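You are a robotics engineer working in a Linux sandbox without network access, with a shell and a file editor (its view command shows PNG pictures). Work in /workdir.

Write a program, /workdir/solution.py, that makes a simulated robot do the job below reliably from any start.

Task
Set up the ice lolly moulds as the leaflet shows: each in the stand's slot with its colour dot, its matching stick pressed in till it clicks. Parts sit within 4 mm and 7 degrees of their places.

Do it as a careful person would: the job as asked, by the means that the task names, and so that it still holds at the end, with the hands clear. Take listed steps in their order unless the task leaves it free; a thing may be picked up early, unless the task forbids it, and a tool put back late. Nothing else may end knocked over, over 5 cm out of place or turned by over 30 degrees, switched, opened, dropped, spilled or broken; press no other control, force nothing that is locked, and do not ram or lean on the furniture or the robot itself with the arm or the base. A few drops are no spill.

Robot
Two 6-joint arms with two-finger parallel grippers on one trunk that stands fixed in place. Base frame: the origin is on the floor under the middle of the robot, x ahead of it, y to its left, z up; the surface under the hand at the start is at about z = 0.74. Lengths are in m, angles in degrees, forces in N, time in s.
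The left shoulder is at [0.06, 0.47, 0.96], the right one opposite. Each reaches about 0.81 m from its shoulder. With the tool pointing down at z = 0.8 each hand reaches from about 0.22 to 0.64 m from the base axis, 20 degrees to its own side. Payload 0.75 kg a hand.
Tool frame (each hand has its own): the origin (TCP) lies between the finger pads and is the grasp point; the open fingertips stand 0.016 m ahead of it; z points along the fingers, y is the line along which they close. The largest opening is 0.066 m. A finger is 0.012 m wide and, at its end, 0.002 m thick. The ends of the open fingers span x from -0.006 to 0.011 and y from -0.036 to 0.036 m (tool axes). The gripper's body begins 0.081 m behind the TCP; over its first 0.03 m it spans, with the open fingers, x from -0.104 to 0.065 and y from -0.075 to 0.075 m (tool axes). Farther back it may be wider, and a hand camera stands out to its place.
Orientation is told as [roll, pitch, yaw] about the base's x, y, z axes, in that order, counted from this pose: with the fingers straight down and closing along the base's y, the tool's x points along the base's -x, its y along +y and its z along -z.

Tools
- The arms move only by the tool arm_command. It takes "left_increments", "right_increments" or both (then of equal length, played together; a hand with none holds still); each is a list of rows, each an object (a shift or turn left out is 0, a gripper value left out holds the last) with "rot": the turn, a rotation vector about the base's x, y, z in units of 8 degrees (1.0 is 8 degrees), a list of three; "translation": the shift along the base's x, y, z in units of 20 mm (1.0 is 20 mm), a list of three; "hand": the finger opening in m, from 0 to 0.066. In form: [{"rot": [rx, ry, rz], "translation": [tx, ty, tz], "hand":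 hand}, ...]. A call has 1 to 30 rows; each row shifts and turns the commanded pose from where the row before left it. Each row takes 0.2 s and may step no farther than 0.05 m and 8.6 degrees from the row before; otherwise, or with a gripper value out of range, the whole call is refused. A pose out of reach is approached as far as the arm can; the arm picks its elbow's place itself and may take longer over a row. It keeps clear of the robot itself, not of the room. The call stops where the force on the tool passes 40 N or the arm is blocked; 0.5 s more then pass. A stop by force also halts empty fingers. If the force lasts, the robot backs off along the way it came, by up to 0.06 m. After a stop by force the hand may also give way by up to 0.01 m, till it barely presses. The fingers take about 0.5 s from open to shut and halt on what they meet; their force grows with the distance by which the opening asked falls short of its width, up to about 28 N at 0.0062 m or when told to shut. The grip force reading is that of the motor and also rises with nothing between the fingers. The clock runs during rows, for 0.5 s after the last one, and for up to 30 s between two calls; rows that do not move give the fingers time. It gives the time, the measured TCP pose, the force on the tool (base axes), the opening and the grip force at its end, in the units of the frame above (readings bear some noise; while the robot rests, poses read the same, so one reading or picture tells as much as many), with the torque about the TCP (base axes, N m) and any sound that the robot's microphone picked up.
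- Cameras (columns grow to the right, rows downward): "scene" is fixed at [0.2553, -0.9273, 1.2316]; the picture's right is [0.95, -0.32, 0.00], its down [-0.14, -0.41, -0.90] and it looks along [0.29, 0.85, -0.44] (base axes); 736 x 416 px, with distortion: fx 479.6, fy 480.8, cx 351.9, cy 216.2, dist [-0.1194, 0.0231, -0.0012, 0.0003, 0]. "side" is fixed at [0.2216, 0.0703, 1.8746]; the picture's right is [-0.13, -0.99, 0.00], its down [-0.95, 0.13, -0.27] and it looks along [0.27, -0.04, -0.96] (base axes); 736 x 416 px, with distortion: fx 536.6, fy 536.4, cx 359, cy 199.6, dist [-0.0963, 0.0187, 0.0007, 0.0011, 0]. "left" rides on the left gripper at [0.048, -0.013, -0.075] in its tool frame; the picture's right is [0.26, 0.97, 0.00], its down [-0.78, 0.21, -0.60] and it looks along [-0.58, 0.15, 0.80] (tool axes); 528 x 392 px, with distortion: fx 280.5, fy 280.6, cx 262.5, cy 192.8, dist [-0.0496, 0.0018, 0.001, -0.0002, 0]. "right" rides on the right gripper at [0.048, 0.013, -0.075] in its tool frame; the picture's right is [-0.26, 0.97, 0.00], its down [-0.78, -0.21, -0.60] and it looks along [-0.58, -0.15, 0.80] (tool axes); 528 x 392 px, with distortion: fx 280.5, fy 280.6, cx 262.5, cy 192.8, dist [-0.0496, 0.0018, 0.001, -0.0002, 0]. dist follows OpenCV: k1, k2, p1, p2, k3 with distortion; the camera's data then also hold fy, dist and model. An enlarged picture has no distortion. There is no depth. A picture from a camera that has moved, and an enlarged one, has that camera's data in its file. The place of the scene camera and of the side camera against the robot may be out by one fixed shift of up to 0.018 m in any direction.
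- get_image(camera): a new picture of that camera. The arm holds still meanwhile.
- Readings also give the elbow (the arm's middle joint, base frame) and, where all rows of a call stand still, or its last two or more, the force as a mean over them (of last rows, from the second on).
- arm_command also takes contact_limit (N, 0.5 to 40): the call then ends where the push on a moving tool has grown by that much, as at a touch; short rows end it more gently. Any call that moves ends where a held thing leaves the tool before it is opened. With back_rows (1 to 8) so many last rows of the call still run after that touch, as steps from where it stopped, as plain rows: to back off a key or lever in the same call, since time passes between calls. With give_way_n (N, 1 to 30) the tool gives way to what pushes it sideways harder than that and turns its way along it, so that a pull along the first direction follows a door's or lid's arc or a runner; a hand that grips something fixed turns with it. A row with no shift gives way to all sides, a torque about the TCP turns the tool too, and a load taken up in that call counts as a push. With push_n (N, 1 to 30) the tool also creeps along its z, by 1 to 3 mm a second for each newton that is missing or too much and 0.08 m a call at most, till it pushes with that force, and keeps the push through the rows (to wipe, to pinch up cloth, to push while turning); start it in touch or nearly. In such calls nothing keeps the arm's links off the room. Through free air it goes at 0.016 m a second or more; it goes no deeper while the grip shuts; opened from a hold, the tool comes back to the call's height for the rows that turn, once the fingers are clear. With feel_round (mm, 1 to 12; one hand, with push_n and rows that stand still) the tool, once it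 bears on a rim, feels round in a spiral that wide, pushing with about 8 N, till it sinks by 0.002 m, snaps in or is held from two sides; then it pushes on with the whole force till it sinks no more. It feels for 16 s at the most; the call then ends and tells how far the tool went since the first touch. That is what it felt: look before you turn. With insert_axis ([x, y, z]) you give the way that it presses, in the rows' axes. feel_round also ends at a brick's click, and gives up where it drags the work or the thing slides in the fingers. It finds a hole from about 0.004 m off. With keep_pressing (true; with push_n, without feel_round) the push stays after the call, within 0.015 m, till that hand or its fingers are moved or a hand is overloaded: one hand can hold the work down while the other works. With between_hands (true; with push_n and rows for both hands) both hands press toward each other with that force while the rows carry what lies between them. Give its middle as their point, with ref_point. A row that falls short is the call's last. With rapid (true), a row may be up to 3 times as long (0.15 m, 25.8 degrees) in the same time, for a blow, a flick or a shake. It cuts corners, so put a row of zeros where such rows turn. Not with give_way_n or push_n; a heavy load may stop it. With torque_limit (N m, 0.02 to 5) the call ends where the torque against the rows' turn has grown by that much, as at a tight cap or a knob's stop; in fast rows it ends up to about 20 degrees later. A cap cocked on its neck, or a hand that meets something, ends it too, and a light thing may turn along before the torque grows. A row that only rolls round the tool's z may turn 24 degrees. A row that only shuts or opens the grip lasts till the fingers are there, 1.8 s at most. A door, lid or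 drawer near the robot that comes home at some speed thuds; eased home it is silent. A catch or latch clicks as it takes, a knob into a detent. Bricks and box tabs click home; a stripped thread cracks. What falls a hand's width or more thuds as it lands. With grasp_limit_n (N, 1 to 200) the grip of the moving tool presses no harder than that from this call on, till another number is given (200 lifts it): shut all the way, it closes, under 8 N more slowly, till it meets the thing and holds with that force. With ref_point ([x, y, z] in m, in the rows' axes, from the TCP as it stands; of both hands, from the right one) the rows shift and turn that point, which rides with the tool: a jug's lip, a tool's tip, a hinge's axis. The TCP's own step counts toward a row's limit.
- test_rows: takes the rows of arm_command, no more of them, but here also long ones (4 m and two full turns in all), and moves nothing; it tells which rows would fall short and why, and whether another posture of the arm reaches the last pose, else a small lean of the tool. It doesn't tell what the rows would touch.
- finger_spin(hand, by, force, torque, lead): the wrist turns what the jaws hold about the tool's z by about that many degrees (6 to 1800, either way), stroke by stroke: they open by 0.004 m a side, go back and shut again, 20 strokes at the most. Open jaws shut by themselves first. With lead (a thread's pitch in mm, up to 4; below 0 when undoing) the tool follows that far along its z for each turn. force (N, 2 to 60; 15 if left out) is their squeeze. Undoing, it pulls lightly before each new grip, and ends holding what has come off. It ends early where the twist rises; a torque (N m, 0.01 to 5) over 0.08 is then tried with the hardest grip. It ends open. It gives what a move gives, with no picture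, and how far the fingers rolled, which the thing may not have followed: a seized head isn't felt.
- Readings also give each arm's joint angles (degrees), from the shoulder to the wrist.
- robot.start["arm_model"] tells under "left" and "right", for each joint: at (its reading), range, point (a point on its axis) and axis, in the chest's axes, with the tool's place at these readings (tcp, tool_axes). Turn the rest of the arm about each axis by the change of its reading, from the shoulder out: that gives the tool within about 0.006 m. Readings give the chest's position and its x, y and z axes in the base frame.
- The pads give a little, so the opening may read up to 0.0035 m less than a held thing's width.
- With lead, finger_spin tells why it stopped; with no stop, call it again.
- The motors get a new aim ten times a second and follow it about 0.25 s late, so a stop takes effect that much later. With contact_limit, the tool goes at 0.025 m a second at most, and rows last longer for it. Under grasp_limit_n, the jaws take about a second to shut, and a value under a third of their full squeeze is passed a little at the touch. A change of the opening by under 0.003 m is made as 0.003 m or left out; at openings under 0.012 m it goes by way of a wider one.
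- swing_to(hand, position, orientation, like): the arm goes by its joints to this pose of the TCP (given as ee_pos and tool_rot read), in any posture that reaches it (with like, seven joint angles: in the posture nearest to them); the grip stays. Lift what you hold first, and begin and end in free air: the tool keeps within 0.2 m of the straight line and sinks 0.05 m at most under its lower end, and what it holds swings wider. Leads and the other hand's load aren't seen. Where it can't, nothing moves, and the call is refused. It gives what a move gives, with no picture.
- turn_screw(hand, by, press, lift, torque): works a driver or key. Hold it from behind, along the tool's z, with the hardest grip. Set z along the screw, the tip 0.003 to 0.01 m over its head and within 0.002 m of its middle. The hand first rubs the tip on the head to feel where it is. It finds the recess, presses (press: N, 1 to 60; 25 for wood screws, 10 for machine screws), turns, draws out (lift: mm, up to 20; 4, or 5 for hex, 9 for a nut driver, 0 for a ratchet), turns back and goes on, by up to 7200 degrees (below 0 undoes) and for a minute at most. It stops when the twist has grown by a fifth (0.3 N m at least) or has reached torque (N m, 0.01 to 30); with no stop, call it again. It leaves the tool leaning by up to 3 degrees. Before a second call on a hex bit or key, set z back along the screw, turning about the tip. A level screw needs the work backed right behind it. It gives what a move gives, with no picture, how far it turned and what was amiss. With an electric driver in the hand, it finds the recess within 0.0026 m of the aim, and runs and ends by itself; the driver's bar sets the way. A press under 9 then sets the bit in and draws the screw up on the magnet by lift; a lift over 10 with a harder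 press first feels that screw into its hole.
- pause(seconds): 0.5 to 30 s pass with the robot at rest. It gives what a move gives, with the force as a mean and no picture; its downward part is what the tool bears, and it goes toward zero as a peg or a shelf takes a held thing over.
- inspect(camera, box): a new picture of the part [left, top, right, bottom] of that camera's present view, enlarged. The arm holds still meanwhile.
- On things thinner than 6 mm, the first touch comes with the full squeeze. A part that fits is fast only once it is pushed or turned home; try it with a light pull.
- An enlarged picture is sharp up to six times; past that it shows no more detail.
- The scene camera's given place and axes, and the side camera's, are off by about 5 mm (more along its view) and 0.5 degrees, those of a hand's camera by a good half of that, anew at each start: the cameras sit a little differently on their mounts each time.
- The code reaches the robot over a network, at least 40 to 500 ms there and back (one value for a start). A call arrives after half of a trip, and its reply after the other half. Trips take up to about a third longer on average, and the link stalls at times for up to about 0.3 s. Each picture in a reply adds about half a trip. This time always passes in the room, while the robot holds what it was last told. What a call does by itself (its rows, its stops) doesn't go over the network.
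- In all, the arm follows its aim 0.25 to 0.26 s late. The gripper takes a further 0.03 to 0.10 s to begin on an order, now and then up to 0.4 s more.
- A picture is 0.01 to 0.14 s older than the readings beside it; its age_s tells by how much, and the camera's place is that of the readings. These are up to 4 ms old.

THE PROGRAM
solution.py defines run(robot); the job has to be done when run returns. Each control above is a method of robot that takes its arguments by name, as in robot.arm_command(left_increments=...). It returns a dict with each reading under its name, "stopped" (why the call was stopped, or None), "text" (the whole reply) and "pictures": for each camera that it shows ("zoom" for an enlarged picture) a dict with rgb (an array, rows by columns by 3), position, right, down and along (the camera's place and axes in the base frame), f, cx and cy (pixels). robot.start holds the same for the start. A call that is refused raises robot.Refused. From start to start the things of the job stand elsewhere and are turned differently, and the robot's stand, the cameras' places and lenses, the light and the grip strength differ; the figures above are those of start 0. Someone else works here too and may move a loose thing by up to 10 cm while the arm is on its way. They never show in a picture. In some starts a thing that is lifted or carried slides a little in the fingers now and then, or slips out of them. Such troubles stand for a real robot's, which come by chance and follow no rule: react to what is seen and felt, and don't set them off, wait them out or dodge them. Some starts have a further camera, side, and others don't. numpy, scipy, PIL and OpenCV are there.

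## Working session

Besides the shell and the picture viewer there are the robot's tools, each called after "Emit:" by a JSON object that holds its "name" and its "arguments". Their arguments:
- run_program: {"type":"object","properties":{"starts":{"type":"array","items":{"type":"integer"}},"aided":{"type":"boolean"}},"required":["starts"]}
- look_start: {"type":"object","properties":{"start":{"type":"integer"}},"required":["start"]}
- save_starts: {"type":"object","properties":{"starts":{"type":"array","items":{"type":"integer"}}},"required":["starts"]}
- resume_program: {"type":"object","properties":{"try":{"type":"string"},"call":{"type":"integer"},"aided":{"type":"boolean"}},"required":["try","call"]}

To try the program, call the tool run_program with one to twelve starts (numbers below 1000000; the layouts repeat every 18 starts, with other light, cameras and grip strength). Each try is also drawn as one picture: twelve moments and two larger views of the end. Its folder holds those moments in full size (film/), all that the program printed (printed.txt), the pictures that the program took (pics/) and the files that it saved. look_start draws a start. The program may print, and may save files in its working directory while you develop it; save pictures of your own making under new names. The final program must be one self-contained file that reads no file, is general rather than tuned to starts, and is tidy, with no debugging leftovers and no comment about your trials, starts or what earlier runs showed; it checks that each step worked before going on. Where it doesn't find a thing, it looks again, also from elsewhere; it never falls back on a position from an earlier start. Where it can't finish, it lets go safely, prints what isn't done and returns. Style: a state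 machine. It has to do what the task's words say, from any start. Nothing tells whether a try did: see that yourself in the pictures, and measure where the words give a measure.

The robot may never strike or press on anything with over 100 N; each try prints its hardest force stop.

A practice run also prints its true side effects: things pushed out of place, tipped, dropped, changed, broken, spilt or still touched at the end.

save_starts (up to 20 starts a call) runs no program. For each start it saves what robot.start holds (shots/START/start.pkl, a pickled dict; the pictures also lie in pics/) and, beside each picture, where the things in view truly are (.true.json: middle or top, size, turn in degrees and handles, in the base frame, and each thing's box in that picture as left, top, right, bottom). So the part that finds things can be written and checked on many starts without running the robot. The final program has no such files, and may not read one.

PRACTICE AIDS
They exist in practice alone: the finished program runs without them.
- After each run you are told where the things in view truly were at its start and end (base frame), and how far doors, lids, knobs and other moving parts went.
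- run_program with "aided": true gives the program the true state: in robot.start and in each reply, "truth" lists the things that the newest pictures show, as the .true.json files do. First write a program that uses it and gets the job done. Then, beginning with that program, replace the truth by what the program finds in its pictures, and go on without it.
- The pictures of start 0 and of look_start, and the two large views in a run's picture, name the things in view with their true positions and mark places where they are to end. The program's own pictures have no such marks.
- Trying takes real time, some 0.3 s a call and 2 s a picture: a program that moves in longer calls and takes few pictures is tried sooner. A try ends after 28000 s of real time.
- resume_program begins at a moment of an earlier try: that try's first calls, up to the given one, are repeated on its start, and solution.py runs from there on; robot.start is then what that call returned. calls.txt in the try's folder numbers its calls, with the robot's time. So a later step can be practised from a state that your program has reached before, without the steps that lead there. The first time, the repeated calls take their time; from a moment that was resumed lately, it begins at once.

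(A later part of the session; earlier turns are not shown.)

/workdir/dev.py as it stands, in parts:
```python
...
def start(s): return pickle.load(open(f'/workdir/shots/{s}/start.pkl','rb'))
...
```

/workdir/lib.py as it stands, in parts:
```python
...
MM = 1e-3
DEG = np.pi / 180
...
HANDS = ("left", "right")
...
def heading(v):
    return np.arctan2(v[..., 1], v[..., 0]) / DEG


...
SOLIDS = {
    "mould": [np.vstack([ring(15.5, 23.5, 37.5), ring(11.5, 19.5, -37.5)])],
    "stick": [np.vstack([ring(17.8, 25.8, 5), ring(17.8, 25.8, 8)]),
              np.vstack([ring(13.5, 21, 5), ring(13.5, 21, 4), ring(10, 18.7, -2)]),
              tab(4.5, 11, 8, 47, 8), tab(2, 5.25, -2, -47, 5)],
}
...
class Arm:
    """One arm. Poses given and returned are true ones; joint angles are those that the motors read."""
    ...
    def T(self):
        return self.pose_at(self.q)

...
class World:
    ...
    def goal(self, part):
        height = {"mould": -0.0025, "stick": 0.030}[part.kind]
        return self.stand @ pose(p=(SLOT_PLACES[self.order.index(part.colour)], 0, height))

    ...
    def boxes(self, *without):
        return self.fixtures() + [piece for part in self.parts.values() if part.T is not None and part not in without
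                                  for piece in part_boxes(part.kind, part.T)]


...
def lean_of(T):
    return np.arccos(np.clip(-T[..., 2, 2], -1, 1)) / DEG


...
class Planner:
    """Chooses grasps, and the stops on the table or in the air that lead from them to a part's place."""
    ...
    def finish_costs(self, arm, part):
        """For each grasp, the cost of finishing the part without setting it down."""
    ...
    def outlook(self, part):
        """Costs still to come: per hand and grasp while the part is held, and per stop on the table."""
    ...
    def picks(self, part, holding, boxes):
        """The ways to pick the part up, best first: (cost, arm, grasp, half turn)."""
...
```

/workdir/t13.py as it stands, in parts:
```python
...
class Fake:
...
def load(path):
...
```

```bash
cd /workdir; cat parts/75_travel.py; cat t13.py exp7.py exp_log.py dev.py build.py tile.py
```

```text
# ---------------------------------------------------------------- getting about

class Setback(Exception):
    """A step did not work; the state machine tries it anew."""


def home_of(arm):
    return arm.joints(pose(aim(-20 * SIDE[arm.hand], 20), (0.33, 0.40 * SIDE[arm.hand], 1.05)))


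def joint_leg(arm, start, end):
    """Joint angles on the straight way between two postures, about one row apart."""
    tools = arm.pose_at(np.linspace(start, end, 9))
    steps = np.array([apart(A, B) for A, B in zip(tools, tools[1:])]).max(0) * 8
    count = int(max(steps[0] / 40, steps[1] / 7.5, np.abs(end - start).max() / 9)) + 1
    return np.linspace(start, end, count + 1)[1:]


class Navigator:
    """Finds and follows ways through free air."""

    def __init__(self, world, arms):
        self.world, self.arms = world, arms

    def gaps(self, arm, q, opening=None):
        """Gap between the arm at joint angles q and everything else, the other arm included."""
        balls, other = arm_balls(arm, q, opening), self.arms[OTHER[arm.hand]]
        gaps = clearance(balls, self.world.boxes(arm.held, other.held), TABLE, 0.04)
        near = np.linalg.norm(arm.pose_at(q)[..., :3, 3] - other.T[:3, 3], axis=-1) < 0.55
        if near.any():
            gaps[near] = np.minimum(gaps[near], gap_between(balls[near][..., ::2, :], arm_balls(other, other.q)[::2]))
        return gaps

    def exits(self, arm, q):
        """Postures through which the arm might leave this one."""
        T = arm.pose_at(q)
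        inward = unit((shoulder(arm.hand) - T[:3, 3]) * [1, 1, 0])
        poses = [shifted(T, 0.05 * UP), shifted(backed(T, 0.06), 0.02 * UP), shifted(T, 0.12 * UP + 0.02 * inward),
                 shifted(backed(T, 0.07), 0.09 * UP), shifted(T, 0.2 * UP + 0.08 * inward)]
        options = arm.joints(np.array(poses))
        return [q] + [option for option in options if np.isfinite(strain(option)) and np.abs(option - q).max() < 70]

    def route(self, arm, goal):
        ends = self.gaps(arm, np.array([arm.q, goal]))
        places = arm.pose_at(np.array([arm.q, goal]))[:, :3, 3]
        spare = {}

        def room(start, end):
            key = (start.tobytes(), end.tobytes())
            if key not in spare:
                q = np.linspace(start, end, 2 * len(joint_leg(arm, start, end)) + 3)
                away = np.linalg.norm(arm.pose_at(q)[:, None, :3, 3] - places, axis=-1)
                wanted = np.minimum((ends - 0.003 + 0.15 * away).min(1), 0.025)
                spare[key] = (self.gaps(arm, q) - wanted).min()
            return spare[key]

        ways = [[arm.q, out, *via, into, goal] for via in ([], [home_of(arm)])
                for out in self.exits(arm, arm.q) for into in self.exits(arm, goal)]
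        ways = [[(a, b) for a, b in zip(way, way[1:]) if a is not b] for way in ways]
        ways.sort(key=lambda way: sum(np.abs(b - a).max() + 5 for a, b in way))
        for tolerance in (0, 0.012):
            for way in ways:
                if all(room(a, b) > -tolerance for a, b in way):
                    return [joint_leg(arm, a, b) for a, b in way]
        raise Setback(f"the {arm.hand} arm finds no free way")

    def travel(self, arm, goal, **options):
        """Go to a posture or a tool pose."""
        goal = arm.joints(goal) if goal.ndim == 2 else goal
        if np.isnan(goal).any():
            raise Setback(f"the {arm.hand} arm cannot reach there")
        arm.follow(self.route(arm, goal), **options)

    def park(self, arm):
        if np.abs(arm.q - home_of(arm)).max() > 6:
            self.travel(arm, home_of(arm))

    def viewpoints(self, arm, target, distances, rolls=range(-135, 136, 45), leans=range(0, 61, 15)):
        """Postures from which the hand's camera has the target above its fingertips, and their costs."""
        toward = heading(target - shoulder(arm.hand))
        R = np.array([aim(toward + swing, lean, roll) for swing in (-50, -25, 0, 25, 50) for lean in leans
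                      for roll in rolls])
        sight = R @ arm.mount[:3, :3] @ unit(np.array([0, -0.38, 1]))
        eyes = target - np.array(distances)[:, None, None] * sight
        q = arm.joints(pose(R, eyes - R @ arm.mount[:3, 3])).reshape(-1, 6)
        costs = strain(q) + np.abs(q - arm.q).max(-1) / 120 + 0.5 * np.repeat(np.arange(len(distances)), len(R))
        able = np.isfinite(costs)
        q, eyes, costs = q[able], eyes.reshape(-1, 3)[able], costs[able]
        return q, eyes, costs + np.where(self.gaps(arm, q) > 0.03, 0, np.inf)
from dev import *
class Fake:
    def __init__(s,r): s.start=r
def load(path):
    log=pickle.load(open(path,'rb')); R=Fake(log[0][2]); arms={h:Arm(R,h) for h in HANDS}; shots=[]; truth={}
    for n,k,r in log:
        for t in r.get('truth',[]): truth[t['name']]=t
        if 'left_ee_pos' in r:
            for a in arms.values(): a.take(r)
        for h in HANDS:
            if h in r.get('pictures',{}): shots.append(arms[h].look(r['pictures'][h]))
    return arms,shots,truth
def survey(arms,shots):
    w=World(); w.order,w.stand=next(f for f in map(stand_in,shots[::-1]) if f)
    cal=Calibration(arms.values(),w.stand)
    for prior,wide in ((belief([25]*3,[3]*3),True),(belief([4]*3,[1]*3),False)):
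        cal.views=[]
        for sh in shots:
            if sh.shows(apply(w.stand,np.c_[SLOT_PLACES,np.zeros((6,2))])).sum()>=2:
                f=stand_fit(sh,w.order,w.stand,prior,wide)
                if f.support>=70: cal.add(sh,f)
        cal.solve(); w.stand=cal.stands[-1]
        for sh in shots: sh.T=sh.arm.camera_at(sh.q)
    return w,cal
if __name__=='__main__':
  for path in sorted(glob.glob('runs/01[12]_start*/log.pkl')):
    S=int(path.split('start')[1].split('/')[0])
    if len(sys.argv)>1 and str(S) not in sys.argv[1:]: continue
    t0=time.time(); arms,shots,truth=load(path); w,cal=survey(arms,shots); t1=time.time()
    w.drainer=find_drainer(shots); w.leaflet=find_leaflet(shots,w.stand); w.heaps=find_heaps(shots); t2=time.time()
    def err(T,name,yaw0=0):
        if T is None: return None
        t=truth.get(name); return t and np.r_[(T[:2,3]-t['centre'][:2])/MM,wrapped(2*(heading(T[:,0])-t['yaw']+yaw0))/2]
    print(S,len(cal.views),'stand',err(w.stand,'lolly stand'),'drainer',err(w.drainer,'grey drainer',90),'leaflet',err(w.leaflet,'lolly leaflet',90),'heaps',[(T[:2,3]*1e3).round().tolist()+(h[:2]*2e3).round().tolist() for T,h in w.heaps])
    out=[]
    for c in HUES:
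        f=find_parts(shots,w,c)
        for kind in SOLIDS:
            t=truth[f'{c} lolly {kind}']
            if kind not in f: out.append(f'MISSING {c} {kind}'); continue
            T,q=f[kind]; w.parts[kind,c].T=T; e=(T[:3,3]-t['centre'])/MM; dt=np.arccos(T[2,2])/DEG-t['tilt']; dy=wrapped(2*(heading(T[:,0])-t['yaw']))/2
            out.append(f"{c[0]}{kind[0]} {np.linalg.norm(e):.0f}/{dt:.0f}/{dy:.0f}/{q:.2f}"+('!' if np.linalg.norm(e)>9 or abs(dt)>7 or abs(dy)>8 else ''))
    print('   ',' | '.join(out),f'  t {t1-t0:.0f} {t2-t1:.0f} {time.time()-t2:.0f}')
    pickle.dump((w,{h:a.errors for h,a in arms.items()}),open(f'worlds/{S%18}.pkl','wb'))
SURVEY=((0.32,0.35,-45,45,-135),(0.56,0.45,0,30,-135),(0.62,0.35,0,30,-135),(0.56,0.25,-20,45,-135),(0.52,0.08,-45,45,-135),(0.38,0.15,-45,30,-135),(0.32,0.05,-45,30,-135))
def run(robot):
    R=Rec(robot); arms={h:Arm(R,h) for h in HANDS}
    try:
        for h in HANDS: arms[h].look(robot.start['pictures'][h])
        def go(arm,q): arm.follow([joint_leg(arm,arm.q,q)])
        go(arms['right'],home_of(arms['right']))
        st=np.array([t for t in robot.start['truth'] if t['name']=='lolly stand'][0]['centre'])+[0,0,.022]
        for h in HANDS:
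            arm=arms[h]; s=SIDE[h]
            go(arm,home_of(arm))
            for x,y,az,lean,roll in SURVEY:
                T=pose(aim(az*s,lean,roll*s),(x,y*s,1.1)); go(arm,arm.joints(T)); e=difference(arm.T,T); arm.look()
            for dy,az,lean,roll,d in ((.03,-10,30,-90,.27),(.05,-15,25,0,.25),(.05,-30,30,30,.28)):
                Rm=aim(az*s,lean,roll*s); T=pose(Rm,st+[0,dy*s,0]-d*(Rm@arm.mount[:3,:3]@unit(np.array([0,-.42,1])))-Rm@arm.mount[:3,3])
                T[2,3]=max(T[2,3],.91); q=arm.joints(T)
                if np.isfinite(strain(q)): go(arm,q); e=difference(arm.T,T); arm.look()
                else: print('skip',h,az,q)
            go(arm,home_of(arm))
    finally: dump()
import pickle,time
LOG=[]
np.set_printoptions(suppress=True,precision=1,linewidth=200)
class Rec:
    def __init__(s,robot): s.r=robot; s.start=robot.start; s.Refused=robot.Refused; s.last=robot.start; LOG.append(('start',{},robot.start))
    def __getattr__(s,n):
        f=getattr(s.r,n)
        def g(**k):
            r=f(**k); LOG.append((n,k,r))
            if 'left_ee_pos' in r: s.last=r
            return r
        return g
def dump(): pickle.dump(LOG,open('log.pkl','wb'))
def extra(r): return [l for l in r['text'].split('\n') if not any(l.startswith(p) for p in ('left_','right_','chest','t:','left joints','right joints'))]
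import sys,pickle,json,time,glob
sys.path.insert(0,'/workdir')
from lib import *
from PIL import Image
np.set_printoptions(suppress=True,precision=1,linewidth=220)
STARTS=list(range(36))+[1000,5001]
def start(s): return pickle.load(open(f'/workdir/shots/{s}/start.pkl','rb'))
def img(shot,g=1): return (np.clip(shot.rgb,0,1)**g*255).astype(np.uint8)
def dots(im,uv,c=(255,0,255),k=1):
    for q in uv*k+(k-1)/2:
        if 0<=q[0]<im.shape[1]-1 and 0<=q[1]<im.shape[0]-1: im[int(round(q[1])),int(round(q[0]))]=c
    return im
def montage(ims,cols,path='/workdir/pics/a.png',scale=1):
    h=max(i.shape[0] for i in ims); w=max(i.shape[1] for i in ims); M=np.zeros((-(-len(ims)//cols)*h,cols*w,3),np.uint8)
    for k,i in enumerate(ims): M[k//cols*h:k//cols*h+i.shape[0],k%cols*w:k%cols*w+i.shape[1]]=i
    if scale!=1: M=cv2.resize(M,None,fx=scale,fy=scale,interpolation=cv2.INTER_AREA)
    Image.fromarray(M).save(path)
import glob,sys
src=''.join(open(f).read() for f in sorted(glob.glob('/workdir/parts/*.py')))
open('/workdir/lib.py','w').write(src)
if len(sys.argv)>1:
    open('/workdir/solution.py','w').write(src+''.join('\n\n'+open(f).read() for f in sys.argv[1:] if f!='final'))
import sys,numpy as np
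from PIL import Image
out=sys.argv[1]; cols=int(sys.argv[2]); sc=float(sys.argv[3])
ims=[Image.open(f).convert('RGB') for f in sys.argv[4:]]
ims=[i.resize((int(i.width*sc),int(i.height*sc)),Image.LANCZOS) for i in ims]
w=max(i.width for i in ims); h=max(i.height for i in ims)
rows=(len(ims)+cols-1)//cols
M=Image.new('RGB',(w*cols,h*rows))
for k,i in enumerate(ims): M.paste(i,((k%cols)*w,(k//cols)*h))
M.save(out)
```

View /workdir/start0/pics/000_scene.png

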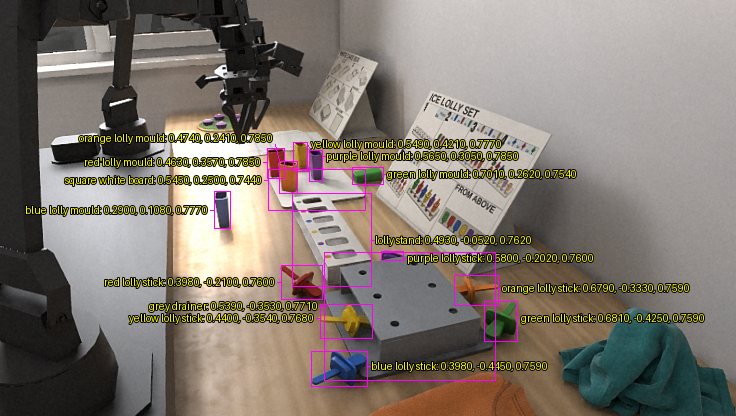

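View /workdir/start0/pics/000_side.png

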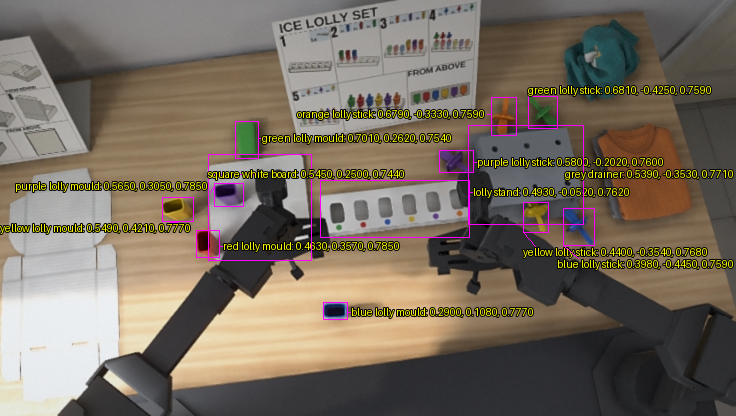

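Emit:
{"name": "run_program", "arguments": {"starts": [26,27,28,29,30,31,32,33,34,35], "aided": true}}

```text
start 26: the program ran to its end; ended at 69 s after 47 calls; force stops 0; side effects: none; picture: runs/013_start26/film.png
truly, at the start (base frame, m): lolly stand middle [0.48, 0.098, 0.762], turned -88.0 degrees; red lolly mould middle [0.517, 0.617, 0.777], turned 89.0 degrees; orange lolly mould middle [0.592, 0.599, 0.777], turned -7.0 degrees; yellow lolly mould middle [0.585, 0.416, 0.785], turned -24.0 degrees; green lolly mould middle [0.579, 0.256, 0.777], turned -152.0 degrees; blue lolly mould middle [0.701, 0.402, 0.754], turned 35.0 degrees; purple lolly mould middle [0.461, 0.314, 0.785], turned -155.0 degrees; red lolly stick middle [0.649, -0.213, 0.768], turned -95.0 degrees; orange lolly stick middle [0.58, -0.053, 0.76], turned 159.0 degrees; yellow lolly stick middle [0.58, -0.357, 0.76], turned 139.0 degrees; green lolly stick middle [0.409, -0.178, 0.764], turned -106.0 degrees; blue lolly stick middle [0.565, 0.117, 0.76], turned 158.0 degrees; purple lolly stick middle [0.683, -0.3, 0.76], turned -41.0 degrees; grey drainer middle [0.545, -0.2, 0.771], turned -90.0 degrees; square white board middle [0.545, 0.4, 0.744], turned -90.0 degrees
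truly, at the end (base frame, m): lolly stand middle [0.48, 0.098, 0.762], turned -88.0 degrees; red lolly mould middle [0.517, 0.617, 0.777], turned 89.0 degrees; orange lolly mould middle [0.592, 0.599, 0.777], turned -7.0 degrees; yellow lolly mould middle [0.585, 0.416, 0.785], turned -24.0 degrees; green lolly mould middle [0.579, 0.256, 0.777], turned -152.0 degrees; blue lolly mould middle [0.701, 0.402, 0.754], turned 35.0 degrees; purple lolly mould middle [0.461, 0.314, 0.785], turned -155.0 degrees; red lolly stick middle [0.649, -0.213, 0.768], turned -95.0 degrees; orange lolly stick middle [0.58, -0.053, 0.76], turned 159.0 degrees; yellow lolly stick middle [0.58, -0.357, 0.76], turned 139.0 degrees; green lolly stick middle [0.409, -0.178, 0.764], turned -106.0 degrees; blue lolly stick middle [0.565, 0.117, 0.76], turned 158.0 degrees; purple lolly stick middle [0.683, -0.3, 0.76], turned -41.0 degrees; folded orange t-shirt middle [0.505, -0.474, 0.771], turned -89.0 degrees; folded grey t-shirt middle [0.515, -0.47, 0.75], turned -91.0 degrees; square white board middle [0.545, 0.4, 0.744], turned -90.0 degrees

start 27: the program ran to its end; ended at 69 s after 47 calls; force stops 0; side effects: none; picture: runs/013_start27/film.png
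truly, at the start (base frame, m): lolly stand middle [0.486, -0.053, 0.762], turned -86.0 degrees; red lolly mould middle [0.475, 0.422, 0.777], turned 96.0 degrees; orange lolly mould middle [0.371, 0.352, 0.754], turned -17.0 degrees; yellow lolly mould middle [0.61, 0.257, 0.785], turned 106.0 degrees; green lolly mould middle [0.55, 0.318, 0.785], turned 119.0 degrees; blue lolly mould middle [0.374, 0.158, 0.777], turned -51.0 degrees; purple lolly mould middle [0.508, 0.204, 0.785], turned 128.0 degrees; red lolly stick middle [0.647, -0.453, 0.76], turned -84.0 degrees; orange lolly stick middle [0.374, -0.27, 0.764], turned -100.0 degrees; yellow lolly stick middle [0.636, -0.35, 0.759], turned -148.0 degrees; green lolly stick middle [0.375, -0.404, 0.759], turned -15.0 degrees; blue lolly stick middle [0.457, -0.487, 0.76], turned -39.0 degrees; purple lolly stick middle [0.612, -0.06, 0.76], turned -115.0 degrees; grey drainer middle [0.506, -0.348, 0.771], turned -91.0 degrees; square white board middle [0.545, 0.25, 0.744], turned -90.0 degrees
truly, at the end (base frame, m): lolly stand middle [0.486, -0.053, 0.762], turned -86.0 degrees; red lolly mould middle [0.475, 0.422, 0.777], turned 96.0 degrees; orange lolly mould middle [0.371, 0.352, 0.754], turned -17.0 degrees; yellow lolly mould middle [0.61, 0.257, 0.785], turned 106.0 degrees; green lolly mould middle [0.55, 0.318, 0.785], turned 119.0 degrees; blue lolly mould middle [0.374, 0.158, 0.777], turned -51.0 degrees; purple lolly mould middle [0.508, 0.204, 0.785], turned 128.0 degrees; red lolly stick middle [0.647, -0.453, 0.76], turned -84.0 degrees; orange lolly stick middle [0.374, -0.27, 0.764], turned -100.0 degrees; yellow lolly stick middle [0.636, -0.35, 0.759], turned -148.0 degrees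; green lolly stick middle [0.375, -0.404, 0.759], turned -15.0 degrees; blue lolly stick middle [0.457, -0.487, 0.76], turned -39.0 degrees; purple lolly stick middle [0.612, -0.06, 0.76], turned -115.0 degrees; grey drainer middle [0.506, -0.348, 0.771], turned -91.0 degrees; white cake box right side middle [0.368, 0.599, 0.741], turned to -0.0 degrees (shut 90.0, open 0.0); folded orange t-shirt middle [0.462, -0.622, 0.771], turned -90.0 degrees
truly, parts that move: white cake box right side turns from 90 (shut) to 0 (open) degrees: -0 at the start, -0 to -0 on the way, -0 at the end; white cake box right back ear turns from 90 (shut) to 0 (open) degrees: 0 at the start, 0 to 0 on the way, 0 at the end

start 28: the program ran to its end; ended at 73 s after 47 calls; force stops 0; side effects: none; picture: runs/013_start28/film.png
truly, at the start (base frame, m): lolly stand middle [0.46, 0.049, 0.762], turned -87.0 degrees; red lolly mould middle [0.608, 0.522, 0.777], turned 144.0 degrees; orange lolly mould middle [0.469, 0.501, 0.754], turned 143.0 degrees; yellow lolly mould middle [0.346, 0.239, 0.777], turned -17.0 degrees; green lolly mould middle [0.605, 0.358, 0.785], turned -127.0 degrees; blue lolly mould middle [0.379, 0.293, 0.754], turned -38.0 degrees; purple lolly mould middle [0.646, 0.204, 0.777], turned 162.0 degrees; red lolly stick middle [0.44, -0.192, 0.768], turned -72.0 degrees; orange lolly stick middle [0.683, -0.311, 0.76], turned -58.0 degrees; yellow lolly stick middle [0.617, -0.072, 0.76], turned -38.0 degrees; green lolly stick middle [0.387, -0.087, 0.759], turned 36.0 degrees; blue lolly stick middle [0.442, -0.379, 0.759], turned 107.0 degrees; purple lolly stick middle [0.518, -0.393, 0.76], turned 166.0 degrees;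 square white board middle [0.545, 0.35, 0.744], turned -90.0 degrees; grey drainer middle [0.526, -0.247, 0.771], turned -87.0 degrees; lolly leaflet middle [0.799, 0.074, 0.873], turned -86.0 degrees
truly, at the end (base frame, m): lolly stand middle [0.46, 0.049, 0.762], turned -87.0 degrees; red lolly mould middle [0.608, 0.522, 0.777], turned 144.0 degrees; orange lolly mould middle [0.469, 0.501, 0.754], turned 143.0 degrees; yellow lolly mould middle [0.346, 0.239, 0.777], turned -17.0 degrees; green lolly mould middle [0.605, 0.358, 0.785], turned -127.0 degrees; blue lolly mould middle [0.379, 0.293, 0.754], turned -38.0 degrees; purple lolly mould middle [0.646, 0.204, 0.777], turned 162.0 degrees; red lolly stick middle [0.44, -0.192, 0.768], turned -72.0 degrees; orange lolly stick middle [0.683, -0.311, 0.76], turned -58.0 degrees; yellow lolly stick middle [0.617, -0.072, 0.76], turned -38.0 degrees; green lolly stick middle [0.387, -0.087, 0.759], turned 36.0 degrees; blue lolly stick middle [0.442, -0.379, 0.759], turned 107.0 degrees; purple lolly stick middle [0.518, -0.393, 0.76], turned 166.0 degrees; folded orange t-shirt middle [0.501, -0.524, 0.771], turned -86.0 degrees; folded grey t-shirt middle [0.513, -0.517, 0.75], turned -88.0 degrees; square white board middle [0.545, 0.35, 0.744], turned -90.0 degrees
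truly, parts that move: white cake box right side turns from 90 (shut) to 0 (open) degrees: -0 at the start, -0 to -0 on the way, -0 at the end; white cake box right front ear turns from 90 (shut) to 0 (open) degrees: -0 at the start, -0 to -0 on the way, -0 at the end

start 29: the program ran to its end; ended at 72 s after 47 calls; force stops 0; side effects: none; picture: runs/013_start29/film.png
truly, at the start (base frame, m): lolly stand middle [0.47, -0.045, 0.762], turned -91.0 degrees; red lolly mould middle [0.34, 0.273, 0.777], turned 139.0 degrees; orange lolly mould middle [0.469, 0.228, 0.785], turned 166.0 degrees; yellow lolly mould middle [0.499, 0.351, 0.785], turned 139.0 degrees; green lolly mould middle [0.78, 0.233, 0.777], turned -131.0 degrees; blue lolly mould middle [0.605, 0.112, 0.777], turned -90.0 degrees; purple lolly mould middle [0.703, 0.338, 0.777], turned 170.0 degrees; red lolly stick middle [0.36, -0.364, 0.76], turned -164.0 degrees; orange lolly stick middle [0.374, -0.222, 0.76], turned 16.0 degrees; yellow lolly stick middle [0.648, -0.284, 0.764], turned 66.0 degrees; green lolly stick middle [0.597, -0.482, 0.76], turned -129.0 degrees; blue lolly stick middle [0.554, -0.182, 0.76], turned 66.0 degrees; purple lolly stick middle [0.64, -0.382, 0.759], turned 179.0 degrees; square white board middle [0.536, 0.269, 0.744], turned -86.0 degrees
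truly, at the end (base frame, m): lolly stand middle [0.47, -0.045, 0.762], turned -91.0 degrees; red lolly mould middle [0.34, 0.273, 0.777], turned 139.0 degrees; orange lolly mould middle [0.469, 0.228, 0.785], turned 166.0 degrees; yellow lolly mould middle [0.499, 0.351, 0.785], turned 139.0 degrees; green lolly mould middle [0.78, 0.233, 0.777], turned -131.0 degrees; blue lolly mould middle [0.605, 0.112, 0.777], turned -90.0 degrees; purple lolly mould middle [0.703, 0.338, 0.777], turned 170.0 degrees; red lolly stick middle [0.36, -0.364, 0.76], turned -164.0 degrees; orange lolly stick middle [0.374, -0.222, 0.76], turned 16.0 degrees; yellow lolly stick middle [0.648, -0.284, 0.764], turned 66.0 degrees; green lolly stick middle [0.597, -0.482, 0.76], turned -129.0 degrees; blue lolly stick middle [0.554, -0.182, 0.76], turned 66.0 degrees; purple lolly stick middle [0.64, -0.382, 0.759], turned 179.0 degrees; grey drainer middle [0.513, -0.346, 0.771], turned -91.0 degrees; white cake box right side middle [0.368, 0.599, 0.741], turned to -0.0 degrees (shut 90.0, open 0.0); white cake box right front ear middle [0.261, 0.599, 0.741], turned to -0.0 degrees (shut 90.0, open 0.0)
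truly, parts that move: white cake box right side turns from 90 (shut) to 0 (open) degrees: -0 at the start, -0 to -0 on the way, -0 at the end; white cake box right front ear turns from 90 (shut) to 0 (open) degrees: -0 at the start, -0 to -0 on the way, -0 at the end; white cake box right lid wing turns from 90 (shut) to 0 (open) degrees: 0 at the start, 0 to 0 on the way, 0 at the end

start 30: the program ran to its end; ended at 76 s after 47 calls; force stops 0; side effects: none; picture: runs/013_start30/film.png
truly, at the start (base frame, m): lolly stand middle [0.551, 0.01, 0.762], turned -90.0 degrees; red lolly mould middle [0.626, 0.394, 0.785], turned 108.0 degrees; orange lolly mould middle [0.429, 0.328, 0.754], turned -6.0 degrees; yellow lolly mould middle [0.533, 0.335, 0.785], turned -87.0 degrees; green lolly mould middle [0.524, 0.273, 0.785], turned -24.0 degrees; blue lolly mould middle [0.751, 0.326, 0.754], turned 170.0 degrees; purple lolly mould middle [0.593, 0.217, 0.785], turned -7.0 degrees; red lolly stick middle [0.457, -0.384, 0.76], turned -175.0 degrees; orange lolly stick middle [0.453, -0.071, 0.76], turned -34.0 degrees; yellow lolly stick middle [0.447, -0.195, 0.76], turned 50.0 degrees; green lolly stick middle [0.704, -0.128, 0.76], turned -170.0 degrees; blue lolly stick middle [0.692, -0.345, 0.768], turned -159.0 degrees; purple lolly stick middle [0.454, -0.285, 0.76], turned 137.0 degrees; square white board middle [0.576, 0.32, 0.744], turned -96.0 degrees; grey drainer middle [0.589, -0.3, 0.771], turned -89.0 degrees
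truly, at the end (base frame, m): lolly stand middle [0.551, 0.01, 0.762], turned -90.0 degrees; red lolly mould middle [0.626, 0.394, 0.785], turned 108.0 degrees; orange lolly mould middle [0.429, 0.328, 0.754], turned -6.0 degrees; yellow lolly mould middle [0.533, 0.335, 0.785], turned -87.0 degrees; green lolly mould middle [0.524, 0.273, 0.785], turned -24.0 degrees; blue lolly mould middle [0.751, 0.326, 0.754], turned 170.0 degrees; purple lolly mould middle [0.593, 0.217, 0.785], turned -7.0 degrees; red lolly stick middle [0.457, -0.384, 0.76], turned -175.0 degrees; orange lolly stick middle [0.453, -0.071, 0.76], turned -34.0 degrees; yellow lolly stick middle [0.447, -0.195, 0.76], turned 50.0 degrees; green lolly stick middle [0.704, -0.128, 0.76], turned -170.0 degrees; blue lolly stick middle [0.692, -0.345, 0.768], turned -159.0 degrees; purple lolly stick middle [0.454, -0.285, 0.76], turned 137.0 degrees; square white board middle [0.576, 0.32, 0.744], turned -96.0 degrees; grey drainer middle [0.589, -0.3, 0.771], turned -89.0 degrees; white cake box right side middle [0.418, 0.649, 0.741], turned to -0.0 degrees (shut 90.0, open 0.0)
truly, parts that move: white cake box right side turns from 90 (shut) to 0 (open) degrees: -0 at the start, -0 to -0 on the way, -0 at the end; white cake box right back ear turns from 90 (shut) to 0 (open) degrees: 0 at the start, 0 to 0 on the way, 0 at the end

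start 31: the program ran to its end; ended at 73 s after 47 calls; force stops 0; side effects: none; picture: runs/013_start31/film.png
truly, at the start (base frame, m): lolly stand middle [0.474, 0.049, 0.762], turned -95.0 degrees; red lolly mould middle [0.36, 0.436, 0.754], turned 9.0 degrees; orange lolly mould middle [0.699, 0.437, 0.777], turned 10.0 degrees; yellow lolly mould middle [0.51, 0.252, 0.785], turned -90.0 degrees; green lolly mould middle [0.605, 0.254, 0.785], turned 112.0 degrees; blue lolly mould middle [0.553, 0.541, 0.777], turned 29.0 degrees; purple lolly mould middle [0.445, 0.286, 0.785], turned -141.0 degrees; red lolly stick middle [0.648, -0.361, 0.76], turned 50.0 degrees; orange lolly stick middle [0.644, -0.235, 0.759], turned -24.0 degrees; yellow lolly stick middle [0.413, -0.382, 0.759], turned 112.0 degrees; green lolly stick middle [0.377, -0.252, 0.76], turned 126.0 degrees; blue lolly stick middle [0.615, 0.036, 0.76], turned -15.0 degrees; purple lolly stick middle [0.579, -0.073, 0.76], turned 115.0 degrees; square white board middle [0.534, 0.356, 0.744], turned -93.0 degrees; grey drainer middle [0.51, -0.259, 0.771], turned -94.0 degrees
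truly, at the end (base frame, m): lolly stand middle [0.474, 0.049, 0.762], turned -95.0 degrees; red lolly mould middle [0.36, 0.436, 0.754], turned 9.0 degrees; orange lolly mould middle [0.699, 0.437, 0.777], turned 10.0 degrees; yellow lolly mould middle [0.51, 0.252, 0.785], turned -90.0 degrees; green lolly mould middle [0.605, 0.254, 0.785], turned 112.0 degrees; blue lolly mould middle [0.553, 0.541, 0.777], turned 29.0 degrees; purple lolly mould middle [0.445, 0.286, 0.785], turned -141.0 degrees; red lolly stick middle [0.648, -0.361, 0.76], turned 50.0 degrees; orange lolly stick middle [0.644, -0.235, 0.759], turned -24.0 degrees; yellow lolly stick middle [0.413, -0.382, 0.759], turned 112.0 degrees; green lolly stick middle [0.377, -0.252, 0.76], turned 126.0 degrees; blue lolly stick middle [0.615, 0.036, 0.76], turned -15.0 degrees; purple lolly stick middle [0.579, -0.073, 0.76], turned 115.0 degrees; folded orange t-shirt middle [0.451, -0.53, 0.771], turned -93.0 degrees; folded grey t-shirt middle [0.461, -0.53, 0.75], turned -95.0 degrees; grey drainer middle [0.51, -0.259, 0.771], turned -94.0 degrees
truly, parts that move: white cake box right side turns from 90 (shut) to 0 (open) degrees: -0 at the start, -0 to -0 on the way, -0 at the end; white cake box right front ear turns from 90 (shut) to 0 (open) degrees: -0 at the start, -0 to -0 on the way, -0 at the end

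start 32: the program ran to its end; ended at 64 s after 47 calls; force stops 0; side effects: none; picture: runs/013_start32/film.png
truly, at the start (base frame, m): lolly stand middle [0.469, 0.105, 0.762], turned -89.0 degrees; red lolly mould middle [0.496, 0.537, 0.777], turned -108.0 degrees; orange lolly mould middle [0.598, 0.252, 0.777], turned 135.0 degrees; yellow lolly mould middle [0.626, 0.569, 0.777], turned -70.0 degrees; green lolly mould middle [0.645, 0.491, 0.785], turned -25.0 degrees; blue lolly mould middle [0.375, 0.516, 0.754], turned -6.0 degrees; purple lolly mould middle [0.473, 0.363, 0.785], turned 179.0 degrees; red lolly stick middle [0.547, -0.353, 0.759], turned 145.0 degrees; orange lolly stick middle [0.365, -0.001, 0.76], turned 153.0 degrees; yellow lolly stick middle [0.434, -0.293, 0.768], turned -71.0 degrees; green lolly stick middle [0.678, -0.234, 0.76], turned -39.0 degrees; blue lolly stick middle [0.596, 0.01, 0.76], turned -137.0 degrees; purple lolly stick middle [0.616, -0.368, 0.76], turned -97.0 degrees; square white board middle [0.545, 0.4, 0.744], turned -90.0 degrees; grey drainer middle [0.54, -0.212, 0.771], turned -93.0 degrees
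truly, at the end (base frame, m): lolly stand middle [0.469, 0.105, 0.762], turned -89.0 degrees; red lolly mould middle [0.496, 0.537, 0.777], turned -108.0 degrees; orange lolly mould middle [0.598, 0.252, 0.777], turned 135.0 degrees; yellow lolly mould middle [0.626, 0.569, 0.777], turned -70.0 degrees; green lolly mould middle [0.645, 0.491, 0.785], turned -25.0 degrees; blue lolly mould middle [0.375, 0.516, 0.754], turned -6.0 degrees; purple lolly mould middle [0.473, 0.363, 0.785], turned 179.0 degrees; red lolly stick middle [0.547, -0.353, 0.759], turned 145.0 degrees; orange lolly stick middle [0.365, -0.001, 0.76], turned 153.0 degrees; yellow lolly stick middle [0.434, -0.293, 0.768], turned -71.0 degrees; green lolly stick middle [0.678, -0.234, 0.76], turned -39.0 degrees; blue lolly stick middle [0.596, 0.01, 0.76], turned -137.0 degrees; purple lolly stick middle [0.616, -0.368, 0.76], turned -97.0 degrees; folded orange t-shirt middle [0.488, -0.485, 0.771], turned -91.0 degrees; folded grey t-shirt middle [0.498, -0.483, 0.75], turned -94.0 degrees; square white board middle [0.545, 0.4, 0.744], turned -90.0 degrees

start 33: the program ran to its end; ended at 64 s after 47 calls; force stops 0; side effects: none; picture: runs/013_start33/film.png
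truly, at the start (base frame, m): lolly stand middle [0.478, 0.106, 0.762], turned -92.0 degrees; red lolly mould middle [0.403, 0.495, 0.777], turned -49.0 degrees; orange lolly mould middle [0.615, 0.474, 0.785], turned -176.0 degrees; yellow lolly mould middle [0.357, 0.323, 0.777], turned -139.0 degrees; green lolly mould middle [0.734, 0.552, 0.777], turned -133.0 degrees; blue lolly mould middle [0.476, 0.323, 0.785], turned 100.0 degrees; purple lolly mould middle [0.534, 0.502, 0.785], turned -160.0 degrees; red lolly stick middle [0.392, -0.176, 0.76], turned 95.0 degrees; orange lolly stick middle [0.673, -0.303, 0.759], turned -156.0 degrees; yellow lolly stick middle [0.413, -0.314, 0.76], turned 96.0 degrees; green lolly stick middle [0.68, -0.182, 0.76], turned -8.0 degrees; blue lolly stick middle [0.612, 0.124, 0.76], turned 37.0 degrees; purple lolly stick middle [0.523, -0.351, 0.77], turned -177.0 degrees; grey drainer middle [0.537, -0.201, 0.771], turned -93.0 degrees; square white board middle [0.545, 0.4, 0.744], turned -90.0 degrees
truly, at the end (base frame, m): lolly stand middle [0.478, 0.106, 0.762], turned -92.0 degrees; red lolly mould middle [0.403, 0.495, 0.777], turned -49.0 degrees; orange lolly mould middle [0.615, 0.474, 0.785], turned -176.0 degrees; yellow lolly mould middle [0.357, 0.323, 0.777], turned -139.0 degrees; green lolly mould middle [0.734, 0.552, 0.777], turned -133.0 degrees; blue lolly mould middle [0.476, 0.323, 0.785], turned 100.0 degrees; purple lolly mould middle [0.534, 0.502, 0.785], turned -160.0 degrees; red lolly stick middle [0.392, -0.176, 0.76], turned 95.0 degrees; orange lolly stick middle [0.673, -0.303, 0.759], turned -156.0 degrees; yellow lolly stick middle [0.413, -0.314, 0.76], turned 96.0 degrees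; green lolly stick middle [0.68, -0.182, 0.76], turned -8.0 degrees; blue lolly stick middle [0.612, 0.124, 0.76], turned 37.0 degrees; purple lolly stick middle [0.523, -0.351, 0.77], turned -177.0 degrees; folded orange t-shirt middle [0.505, -0.475, 0.771], turned -89.0 degrees; folded grey t-shirt middle [0.515, -0.471, 0.75], turned -91.0 degrees; square white board middle [0.545, 0.4, 0.744], turned -90.0 degrees

start 34: the program ran to its end; ended at 65 s after 47 calls; force stops 0; side effects: none; picture: runs/013_start34/film.png
truly, at the start (base frame, m): lolly stand middle [0.483, -0.042, 0.762], turned -90.0 degrees; red lolly mould middle [0.549, 0.184, 0.785], turned -55.0 degrees; orange lolly mould middle [0.413, 0.175, 0.777], turned 156.0 degrees; yellow lolly mould middle [0.303, 0.157, 0.777], turned 111.0 degrees; green lolly mould middle [0.378, 0.378, 0.777], turned -99.0 degrees; blue lolly mould middle [0.492, 0.255, 0.785], turned 97.0 degrees; purple lolly mould middle [0.716, 0.344, 0.777], turned -150.0 degrees; red lolly stick middle [0.679, -0.459, 0.76], turned 12.0 degrees; orange lolly stick middle [0.377, -0.157, 0.76], turned 167.0 degrees; yellow lolly stick middle [0.677, -0.353, 0.76], turned -36.0 degrees; green lolly stick middle [0.491, -0.5, 0.76], turned 160.0 degrees; blue lolly stick middle [0.398, -0.428, 0.76], turned -152.0 degrees; purple lolly stick middle [0.415, -0.313, 0.759], turned 14.0 degrees; square white board middle [0.545, 0.25, 0.744], turned -90.0 degrees; grey drainer middle [0.545, -0.35, 0.771], turned -90.0 degrees
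truly, at the end (base frame, m): lolly stand middle [0.483, -0.042, 0.762], turned -90.0 degrees; red lolly mould middle [0.549, 0.184, 0.785], turned -55.0 degrees; orange lolly mould middle [0.413, 0.175, 0.777], turned 156.0 degrees; yellow lolly mould middle [0.303, 0.157, 0.777], turned 111.0 degrees; green lolly mould middle [0.378, 0.378, 0.777], turned -99.0 degrees; blue lolly mould middle [0.492, 0.255, 0.785], turned 97.0 degrees; purple lolly mould middle [0.716, 0.344, 0.777], turned -150.0 degrees; red lolly stick middle [0.679, -0.459, 0.76], turned 12.0 degrees; orange lolly stick middle [0.377, -0.157, 0.76], turned 167.0 degrees; yellow lolly stick middle [0.677, -0.353, 0.76], turned -36.0 degrees; green lolly stick middle [0.491, -0.5, 0.76], turned 160.0 degrees; blue lolly stick middle [0.398, -0.428, 0.76], turned -152.0 degrees; purple lolly stick middle [0.415, -0.313, 0.759], turned 14.0 degrees; grey drainer middle [0.545, -0.35, 0.771], turned -90.0 degrees; white cake box right side middle [0.368, 0.599, 0.741], turned to -0.0 degrees (shut 90.0, open 0.0); white cake box right front ear middle [0.261, 0.599, 0.741], turned to -0.0 degrees (shut 90.0, open 0.0)
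truly, parts that move: white cake box right side turns from 90 (shut) to 0 (open) degrees: -0 at the start, -0 to -0 on the way, -0 at the end; white cake box right front ear turns from 90 (shut) to 0 (open) degrees: -0 at the start, -0 to -0 on the way, -0 at the end; white cake box right lid wing turns from 90 (shut) to 0 (open) degrees: 0 at the start, 0 to 0 on the way, 0 at the end; white cake box right back ear turns from 90 (shut) to 0 (open) degrees: 0 at the start, 0 to 0 on the way, 0 at the end

start 35: the program ran to its end; ended at 67 s after 45 calls; force stops 0; side effects: none; picture: runs/013_start35/film.png
truly, at the start (base frame, m): lolly stand middle [0.502, 0.105, 0.762], turned -96.0 degrees; red lolly mould middle [0.378, 0.306, 0.777], turned 180.0 degrees; orange lolly mould middle [0.462, 0.326, 0.785], turned -123.0 degrees; yellow lolly mould middle [0.511, 0.469, 0.785], turned 67.0 degrees; green lolly mould middle [0.666, 0.554, 0.777], turned 48.0 degrees; blue lolly mould middle [0.651, 0.353, 0.785], turned -81.0 degrees; purple lolly mould middle [0.309, 0.38, 0.777], turned 66.0 degrees; red lolly stick middle [0.41, -0.257, 0.768], turned -10.0 degrees; orange lolly stick middle [0.602, -0.193, 0.768], turned 102.0 degrees; yellow lolly stick middle [0.486, -0.334, 0.76], turned -177.0 degrees; green lolly stick middle [0.368, -0.145, 0.76], turned 87.0 degrees; blue lolly stick middle [0.397, 0.006, 0.76], turned -91.0 degrees; purple lolly stick middle [0.593, 0.053, 0.76], turned -1.0 degrees; grey drainer middle [0.51, -0.195, 0.771], turned -89.0 degrees; square white board middle [0.545, 0.4, 0.744], turned -90.0 degrees
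truly, at the end (base frame, m): lolly stand middle [0.502, 0.105, 0.762], turned -96.0 degrees; red lolly mould middle [0.378, 0.306, 0.777], turned 180.0 degrees; orange lolly mould middle [0.462, 0.326, 0.785], turned -123.0 degrees; yellow lolly mould middle [0.511, 0.469, 0.785], turned 67.0 degrees; green lolly mould middle [0.666, 0.554, 0.777], turned 48.0 degrees; blue lolly mould middle [0.651, 0.353, 0.785], turned -81.0 degrees; purple lolly mould middle [0.309, 0.38, 0.777], turned 66.0 degrees; red lolly stick middle [0.41, -0.257, 0.768], turned -10.0 degrees; orange lolly stick middle [0.602, -0.193, 0.768], turned 102.0 degrees; yellow lolly stick middle [0.486, -0.334, 0.76], turned -177.0 degrees; green lolly stick middle [0.368, -0.145, 0.76], turned 87.0 degrees; blue lolly stick middle [0.397, 0.006, 0.76], turned -91.0 degrees; purple lolly stick middle [0.593, 0.053, 0.76], turned -1.0 degrees; folded orange t-shirt middle [0.473, -0.47, 0.771], turned -88.0 degrees; folded grey t-shirt middle [0.483, -0.465, 0.75], turned -91.0 degrees; square white board middle [0.545, 0.4, 0.744], turned -90.0 degrees
skip right -10 [ 64.4  61.6  15.  -24.1  85.3 142.5]
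```

```bash
cd /workdir; sed -i 's#runs/01\[12\]_start#runs/01[123]_start#' t13.py; python build.py; export OMP_NUM_THREADS=1; (python t13.py 26 27 28 29 30 > o1.txt 2>&1 &); python t13.py 31 32 33 34 35 > o2.txt 2>&1; sleep 20; cat o1.txt o2.txt
```

```text
26 13 stand [ 2.  -3.5 -0.4] drainer [-1. -2. -1.] leaflet [-90.   1.   0.] heaps [[778.0, -468.0, 130.0, 233.0], [494.0, -472.0, 221.0, 194.0]]
    gm 6/1/-1/0.95 | gs 4/1/9/0.97! | rm 9/1/0/0.96 | rs 7/1/-1/0.94 | bm 9/0/0/0.94 | bs 5/-2/1/0.91 | ym 8/0/-0/0.95 | ys 6/-1/0/0.96 | pm 6/0/0/0.94 | ps 6/0/-1/0.99 | om 9/0/1/0.97 | os 5/0/2/0.97   t 2 5 33
27 14 stand [ 4.8 -7.1 -0.6] drainer [-2.  -8.  -0.5] leaflet [-87. -13.  -1.] heaps [[740.0, -594.0, 113.0, 168.0], [455.0, -623.0, 190.0, 214.0]]
    gm 15/1/1/0.93! | gs 5/1/-10/0.90! | rm 16/2/2/0.90! | rs 10/1/-0/0.95! | bm 11/1/-1/0.89! | bs 6/-0/-1/0.92 | ym 16/1/-0/0.94! | ys 9/1/2/0.95! | pm 13/1/-2/0.89! | ps 11/2/7/0.91! | om 14/1/-15/0.96! | os 5/1/10/0.96!   t 3 6 30
28 15 stand [-2.1  1.1  0.2] drainer [-2.  1.  0.] leaflet [-95.   -4.    0.5] heaps [[775.0, -523.0, 120.0, 187.0], [494.0, -520.0, 218.0, 186.0]]
    gm 3/1/-1/0.95 | gs 2/1/10/0.88! | rm 3/0/-1/0.87 | rs 2/0/-1/0.98 | bm 4/0/0/0.93 | bs 1/-1/3/0.89 | ym 4/0/-0/0.90 | ys 2/1/3/0.98 | pm 2/2/1/0.89 | ps 2/1/2/0.87 | om 3/-0/-7/0.97 | os 1/2/0/0.93   t 3 6 30
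29 15 stand [ 4.5 -3.9 -0.7] drainer [ 3.  -4.  -0.5] leaflet [-88.  -18.    0.5] heaps [[777.0, -599.0, 133.0, 205.0], [500.0, -624.0, 188.0, 220.0]]
    gm 9/1/2/0.89! | gs 5/-4/0/0.89 | rm 8/1/0/0.93 | rs 4/1/7/0.91 | bm 8/0/-2/0.92 | bs 6/1/-7/0.92 | ym 10/1/1/0.87! | ys 8/-6/30/0.94! | pm 9/1/-2/0.94! | ps 5/0/-0/0.92 | om 10/1/-2/0.90! | os 4/1/0/0.96   t 3 6 35
30 16 stand [5.9 8.5 0.4] drainer [ 9.  10.   0.5] leaflet [-85.  -2.   1.] heaps [[878.0, -578.0, 48.0, 108.0], [794.0, -503.0, 128.0, 84.0], [562.0, -566.0, 216.0, 185.0]]
    gm 9/0/2/0.94! | gs 14/-2/-0/0.86! | rm 10/1/0/0.98! | rs 13/-1/12/0.92! | bm 12/1/2/0.88! | bs 15/-0/1/0.77! | ym 9/1/3/0.82 | ys 10/-0/-0/0.96! | pm 11/1/1/0.91! | ps 11/3/1/0.85! | om 6/0/-9/0.94! | os 10/1/1/0.96!   t 2 5 30
31 14 stand [ 2.3  0.2 -0.3] drainer [2. 1. 0.] leaflet [-90.   4.   0.] heaps [[783.0, -510.0, 141.0, 223.0], [447.0, -527.0, 187.0, 220.0]]
    gm 5/1/-1/0.95 | gs 2/-1/1/0.97 | rm 4/0/-4/0.93 | rs 2/1/2/0.97 | bm 4/1/-1/0.89 | bs 3/1/0/0.94 | ym 4/1/1/0.96 | ys 3/6/7/0.91 | pm 4/0/0/0.92 | ps 3/0/-7/0.90 | om 4/0/1/0.97 | os 2/17/-63/0.90!   t 2 6 33
32 15 stand [-0.1  1.6  0. ] drainer [2.  2.  0.5] leaflet [-92.   -3.    0.5] heaps [[777.0, -463.0, 120.0, 218.0], [483.0, -481.0, 184.0, 220.0]]
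    gm 5/1/-2/0.92 | gs 3/0/-1/0.88 | rm 4/1/0/0.94 | rs 4/5/-3/0.94 | bm 5/1/0/0.89 | bs 2/0/6/0.84 | ym 5/0/-1/0.98 | ys 2/-0/1/0.96 | pm 4/1/-0/0.95 | ps 3/-4/1/0.88 | om 3/0/2/0.97 | os 2/2/1/0.85   t 2 5 30
33 14 stand [ 5.7 -1.5 -0.2] drainer [ 5. -1.  0.] leaflet [-86.  -14.   -0.5] heaps [[783.0, -464.0, 134.0, 224.0], [503.0, -472.0, 219.0, 188.0]]
    gm 8/1/-2/0.82 | gs 5/1/0/0.91 | rm 5/1/2/0.92 | rs 6/-0/7/0.93 | bm 6/1/-0/0.90 | bs 7/1/-6/0.93 | ym 6/2/1/0.91 | ys 6/-1/2/0.97 | pm 7/2/3/0.87 | ps 12/65/4/0.84! | om 8/1/4/0.92 | os 5/-2/3/0.93   t 3 5 31
34 16 stand [3.7 4.8 0.4] drainer [5.  6.  0.5] leaflet None heaps [[849.0, -605.0, 82.0, 82.0], [508.0, -617.0, 214.0, 189.0]]
    gm 9/2/3/0.86 | gs 8/3/-1/0.95 | rm 7/0/1/0.98 | rs 8/1/-1/0.92 | bm 6/1/1/0.87 | bs 7/1/10/0.87! | ym 4/1/0/0.90 | ys 8/1/-0/0.97 | pm 7/1/1/0.95 | ps 7/3/-8/0.96 | om 5/1/2/0.94 | os 6/2/7/0.90   t 3 5 28
35 15 stand [-0.5 -4.4 -0.6] drainer [-4. -3. -1.] leaflet [-93. -14.   0.] heaps [[777.0, -472.0, 139.0, 227.0], [462.0, -473.0, 220.0, 185.0]]
    gm 7/2/1/0.89 | gs 4/2/-1/0.93 | rm 5/0/-3/0.88 | rs 6/1/1/0.97 | bm 6/1/3/0.94 | bs 4/1/1/0.93 | ym 6/1/-3/0.94 | ys 6/2/0/0.94 | pm 5/0/1/0.88 | ps 5/0/3/0.94 | om 5/1/-1/0.96 | os 8/-6/-4/0.90   t 3 5 28
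```

```bash
cd /workdir; cat > t14.py <<'EOF'
from dev import *
from t13 import Fake
def setup(L):
    w,err=pickle.load(open(f'worlds/{L}.pkl','rb')); R=Fake(start(L)); arms={h:Arm(R,h) for h in HANDS}
    for h in HANDS: arms[h].errors=err[h]
    return w,arms
if __name__=='__main__':
  for L in map(int,sys.argv[1:]):
    w,arms=setup(L); t0=time.time(); P=Planner(w,arms)
    print('layout',L,{k:len(v) for k,v in P.grasps.items()},f'{time.time()-t0:.1f}s')
    for kind in SOLIDS:
        for c in w.order:
            part=w.parts[kind,c]
            if part.T is None: print(part,'missing'); continue
            t0=time.time(); holding,stops,lying=P.outlook(part); picks=P.picks(part,holding,w.boxes(part))
            s=f'{str(part):13} {(part.T[:3,3]*1e3).round()[:2]} tilt {np.arccos(part.T[2,2])/DEG:.0f} az {heading(part.T[:,2]):.0f} stops {len(stops)} '
            if picks:
                cost,arm,g,turn=picks[0]; k=P.grasps[kind].index(g); fin=P.finish_costs(arm,part)[k]
                s+=f'n {len(picks)} cost {cost:.1f} {arm.hand} {g.feature} w{g.width/MM:.0f} lean {lean_of(g.T):.0f} hold {holding[arm.hand][k]:.1f} fin {fin:.1f}'
            else: s+='NO PICK'
            print('  ',s,f'{time.time()-t0:.1f}s'); part.T=w.goal(part); part.seated=True
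EOF
python t14.py 0
```

```text
layout 0 {'mould': 80, 'stick': 152} 0.1s
   green mould   [701. 267.] tilt 87 az 0 stops 245 n 2 cost 16.5 left top w46 lean 130 hold 11.3 fin inf 0.5s
   red mould     [461. 360.] tilt 1 az -160 stops 245 n 60 cost 0.5 left top w46 lean 20 hold 0.2 fin 0.2 0.5s
   blue mould    [290. 109.] tilt 0 az 180 stops 341 n 84 cost 1.0 left top w46 lean 30 hold 0.7 fin 0.7 0.7s
   yellow mould  [547. 424.] tilt 1 az -158 stops 341 n 59 cost 8.1 left top w46 lean 0 hold 8.1 fin inf 0.7s
   purple mould  [564. 309.] tilt 1 az -126 stops 341 n 54 cost 8.1 left top w46 lean 0 hold 8.1 fin inf 0.7s
   orange mould  [474. 244.] tilt 1 az -162 stops 341 n 67 cost 8.1 left top w30 lean 0 hold 8.1 fin inf 0.7s
   green stick   [ 684. -422.] tilt 97 az -148 stops 171 n 1 cost 2.3 right blade w10 lean 70 hold 1.6 fin 1.6 3.2s
   red stick     [ 401. -209.] tilt 109 az -53 stops 180 n 29 cost 1.6 right blade w10 lean 120 hold 1.4 fin 1.4 0.7s
   blue stick    [ 402. -444.] tilt 100 az 20 stops 180 n 21 cost 2.6 right blade w10 lean 100 hold 2.6 fin 2.6 0.7s
   yellow stick  [ 443. -353.] tilt 110 az 1 stops 180 n 21 cost 8.9 right blade w10 lean 110 hold 8.9 fin inf 0.7s
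   purple stick  [ 582. -200.] tilt 109 az 37 stops 180 n 1 cost 12.0 right blade w10 lean 110 hold 8.7 fin inf 0.8s
   orange stick  [ 681. -330.] tilt 97 az 162 stops 180 n 1 cost 12.7 right blade w10 lean 70 hold 9.1 fin inf 1.0s
```

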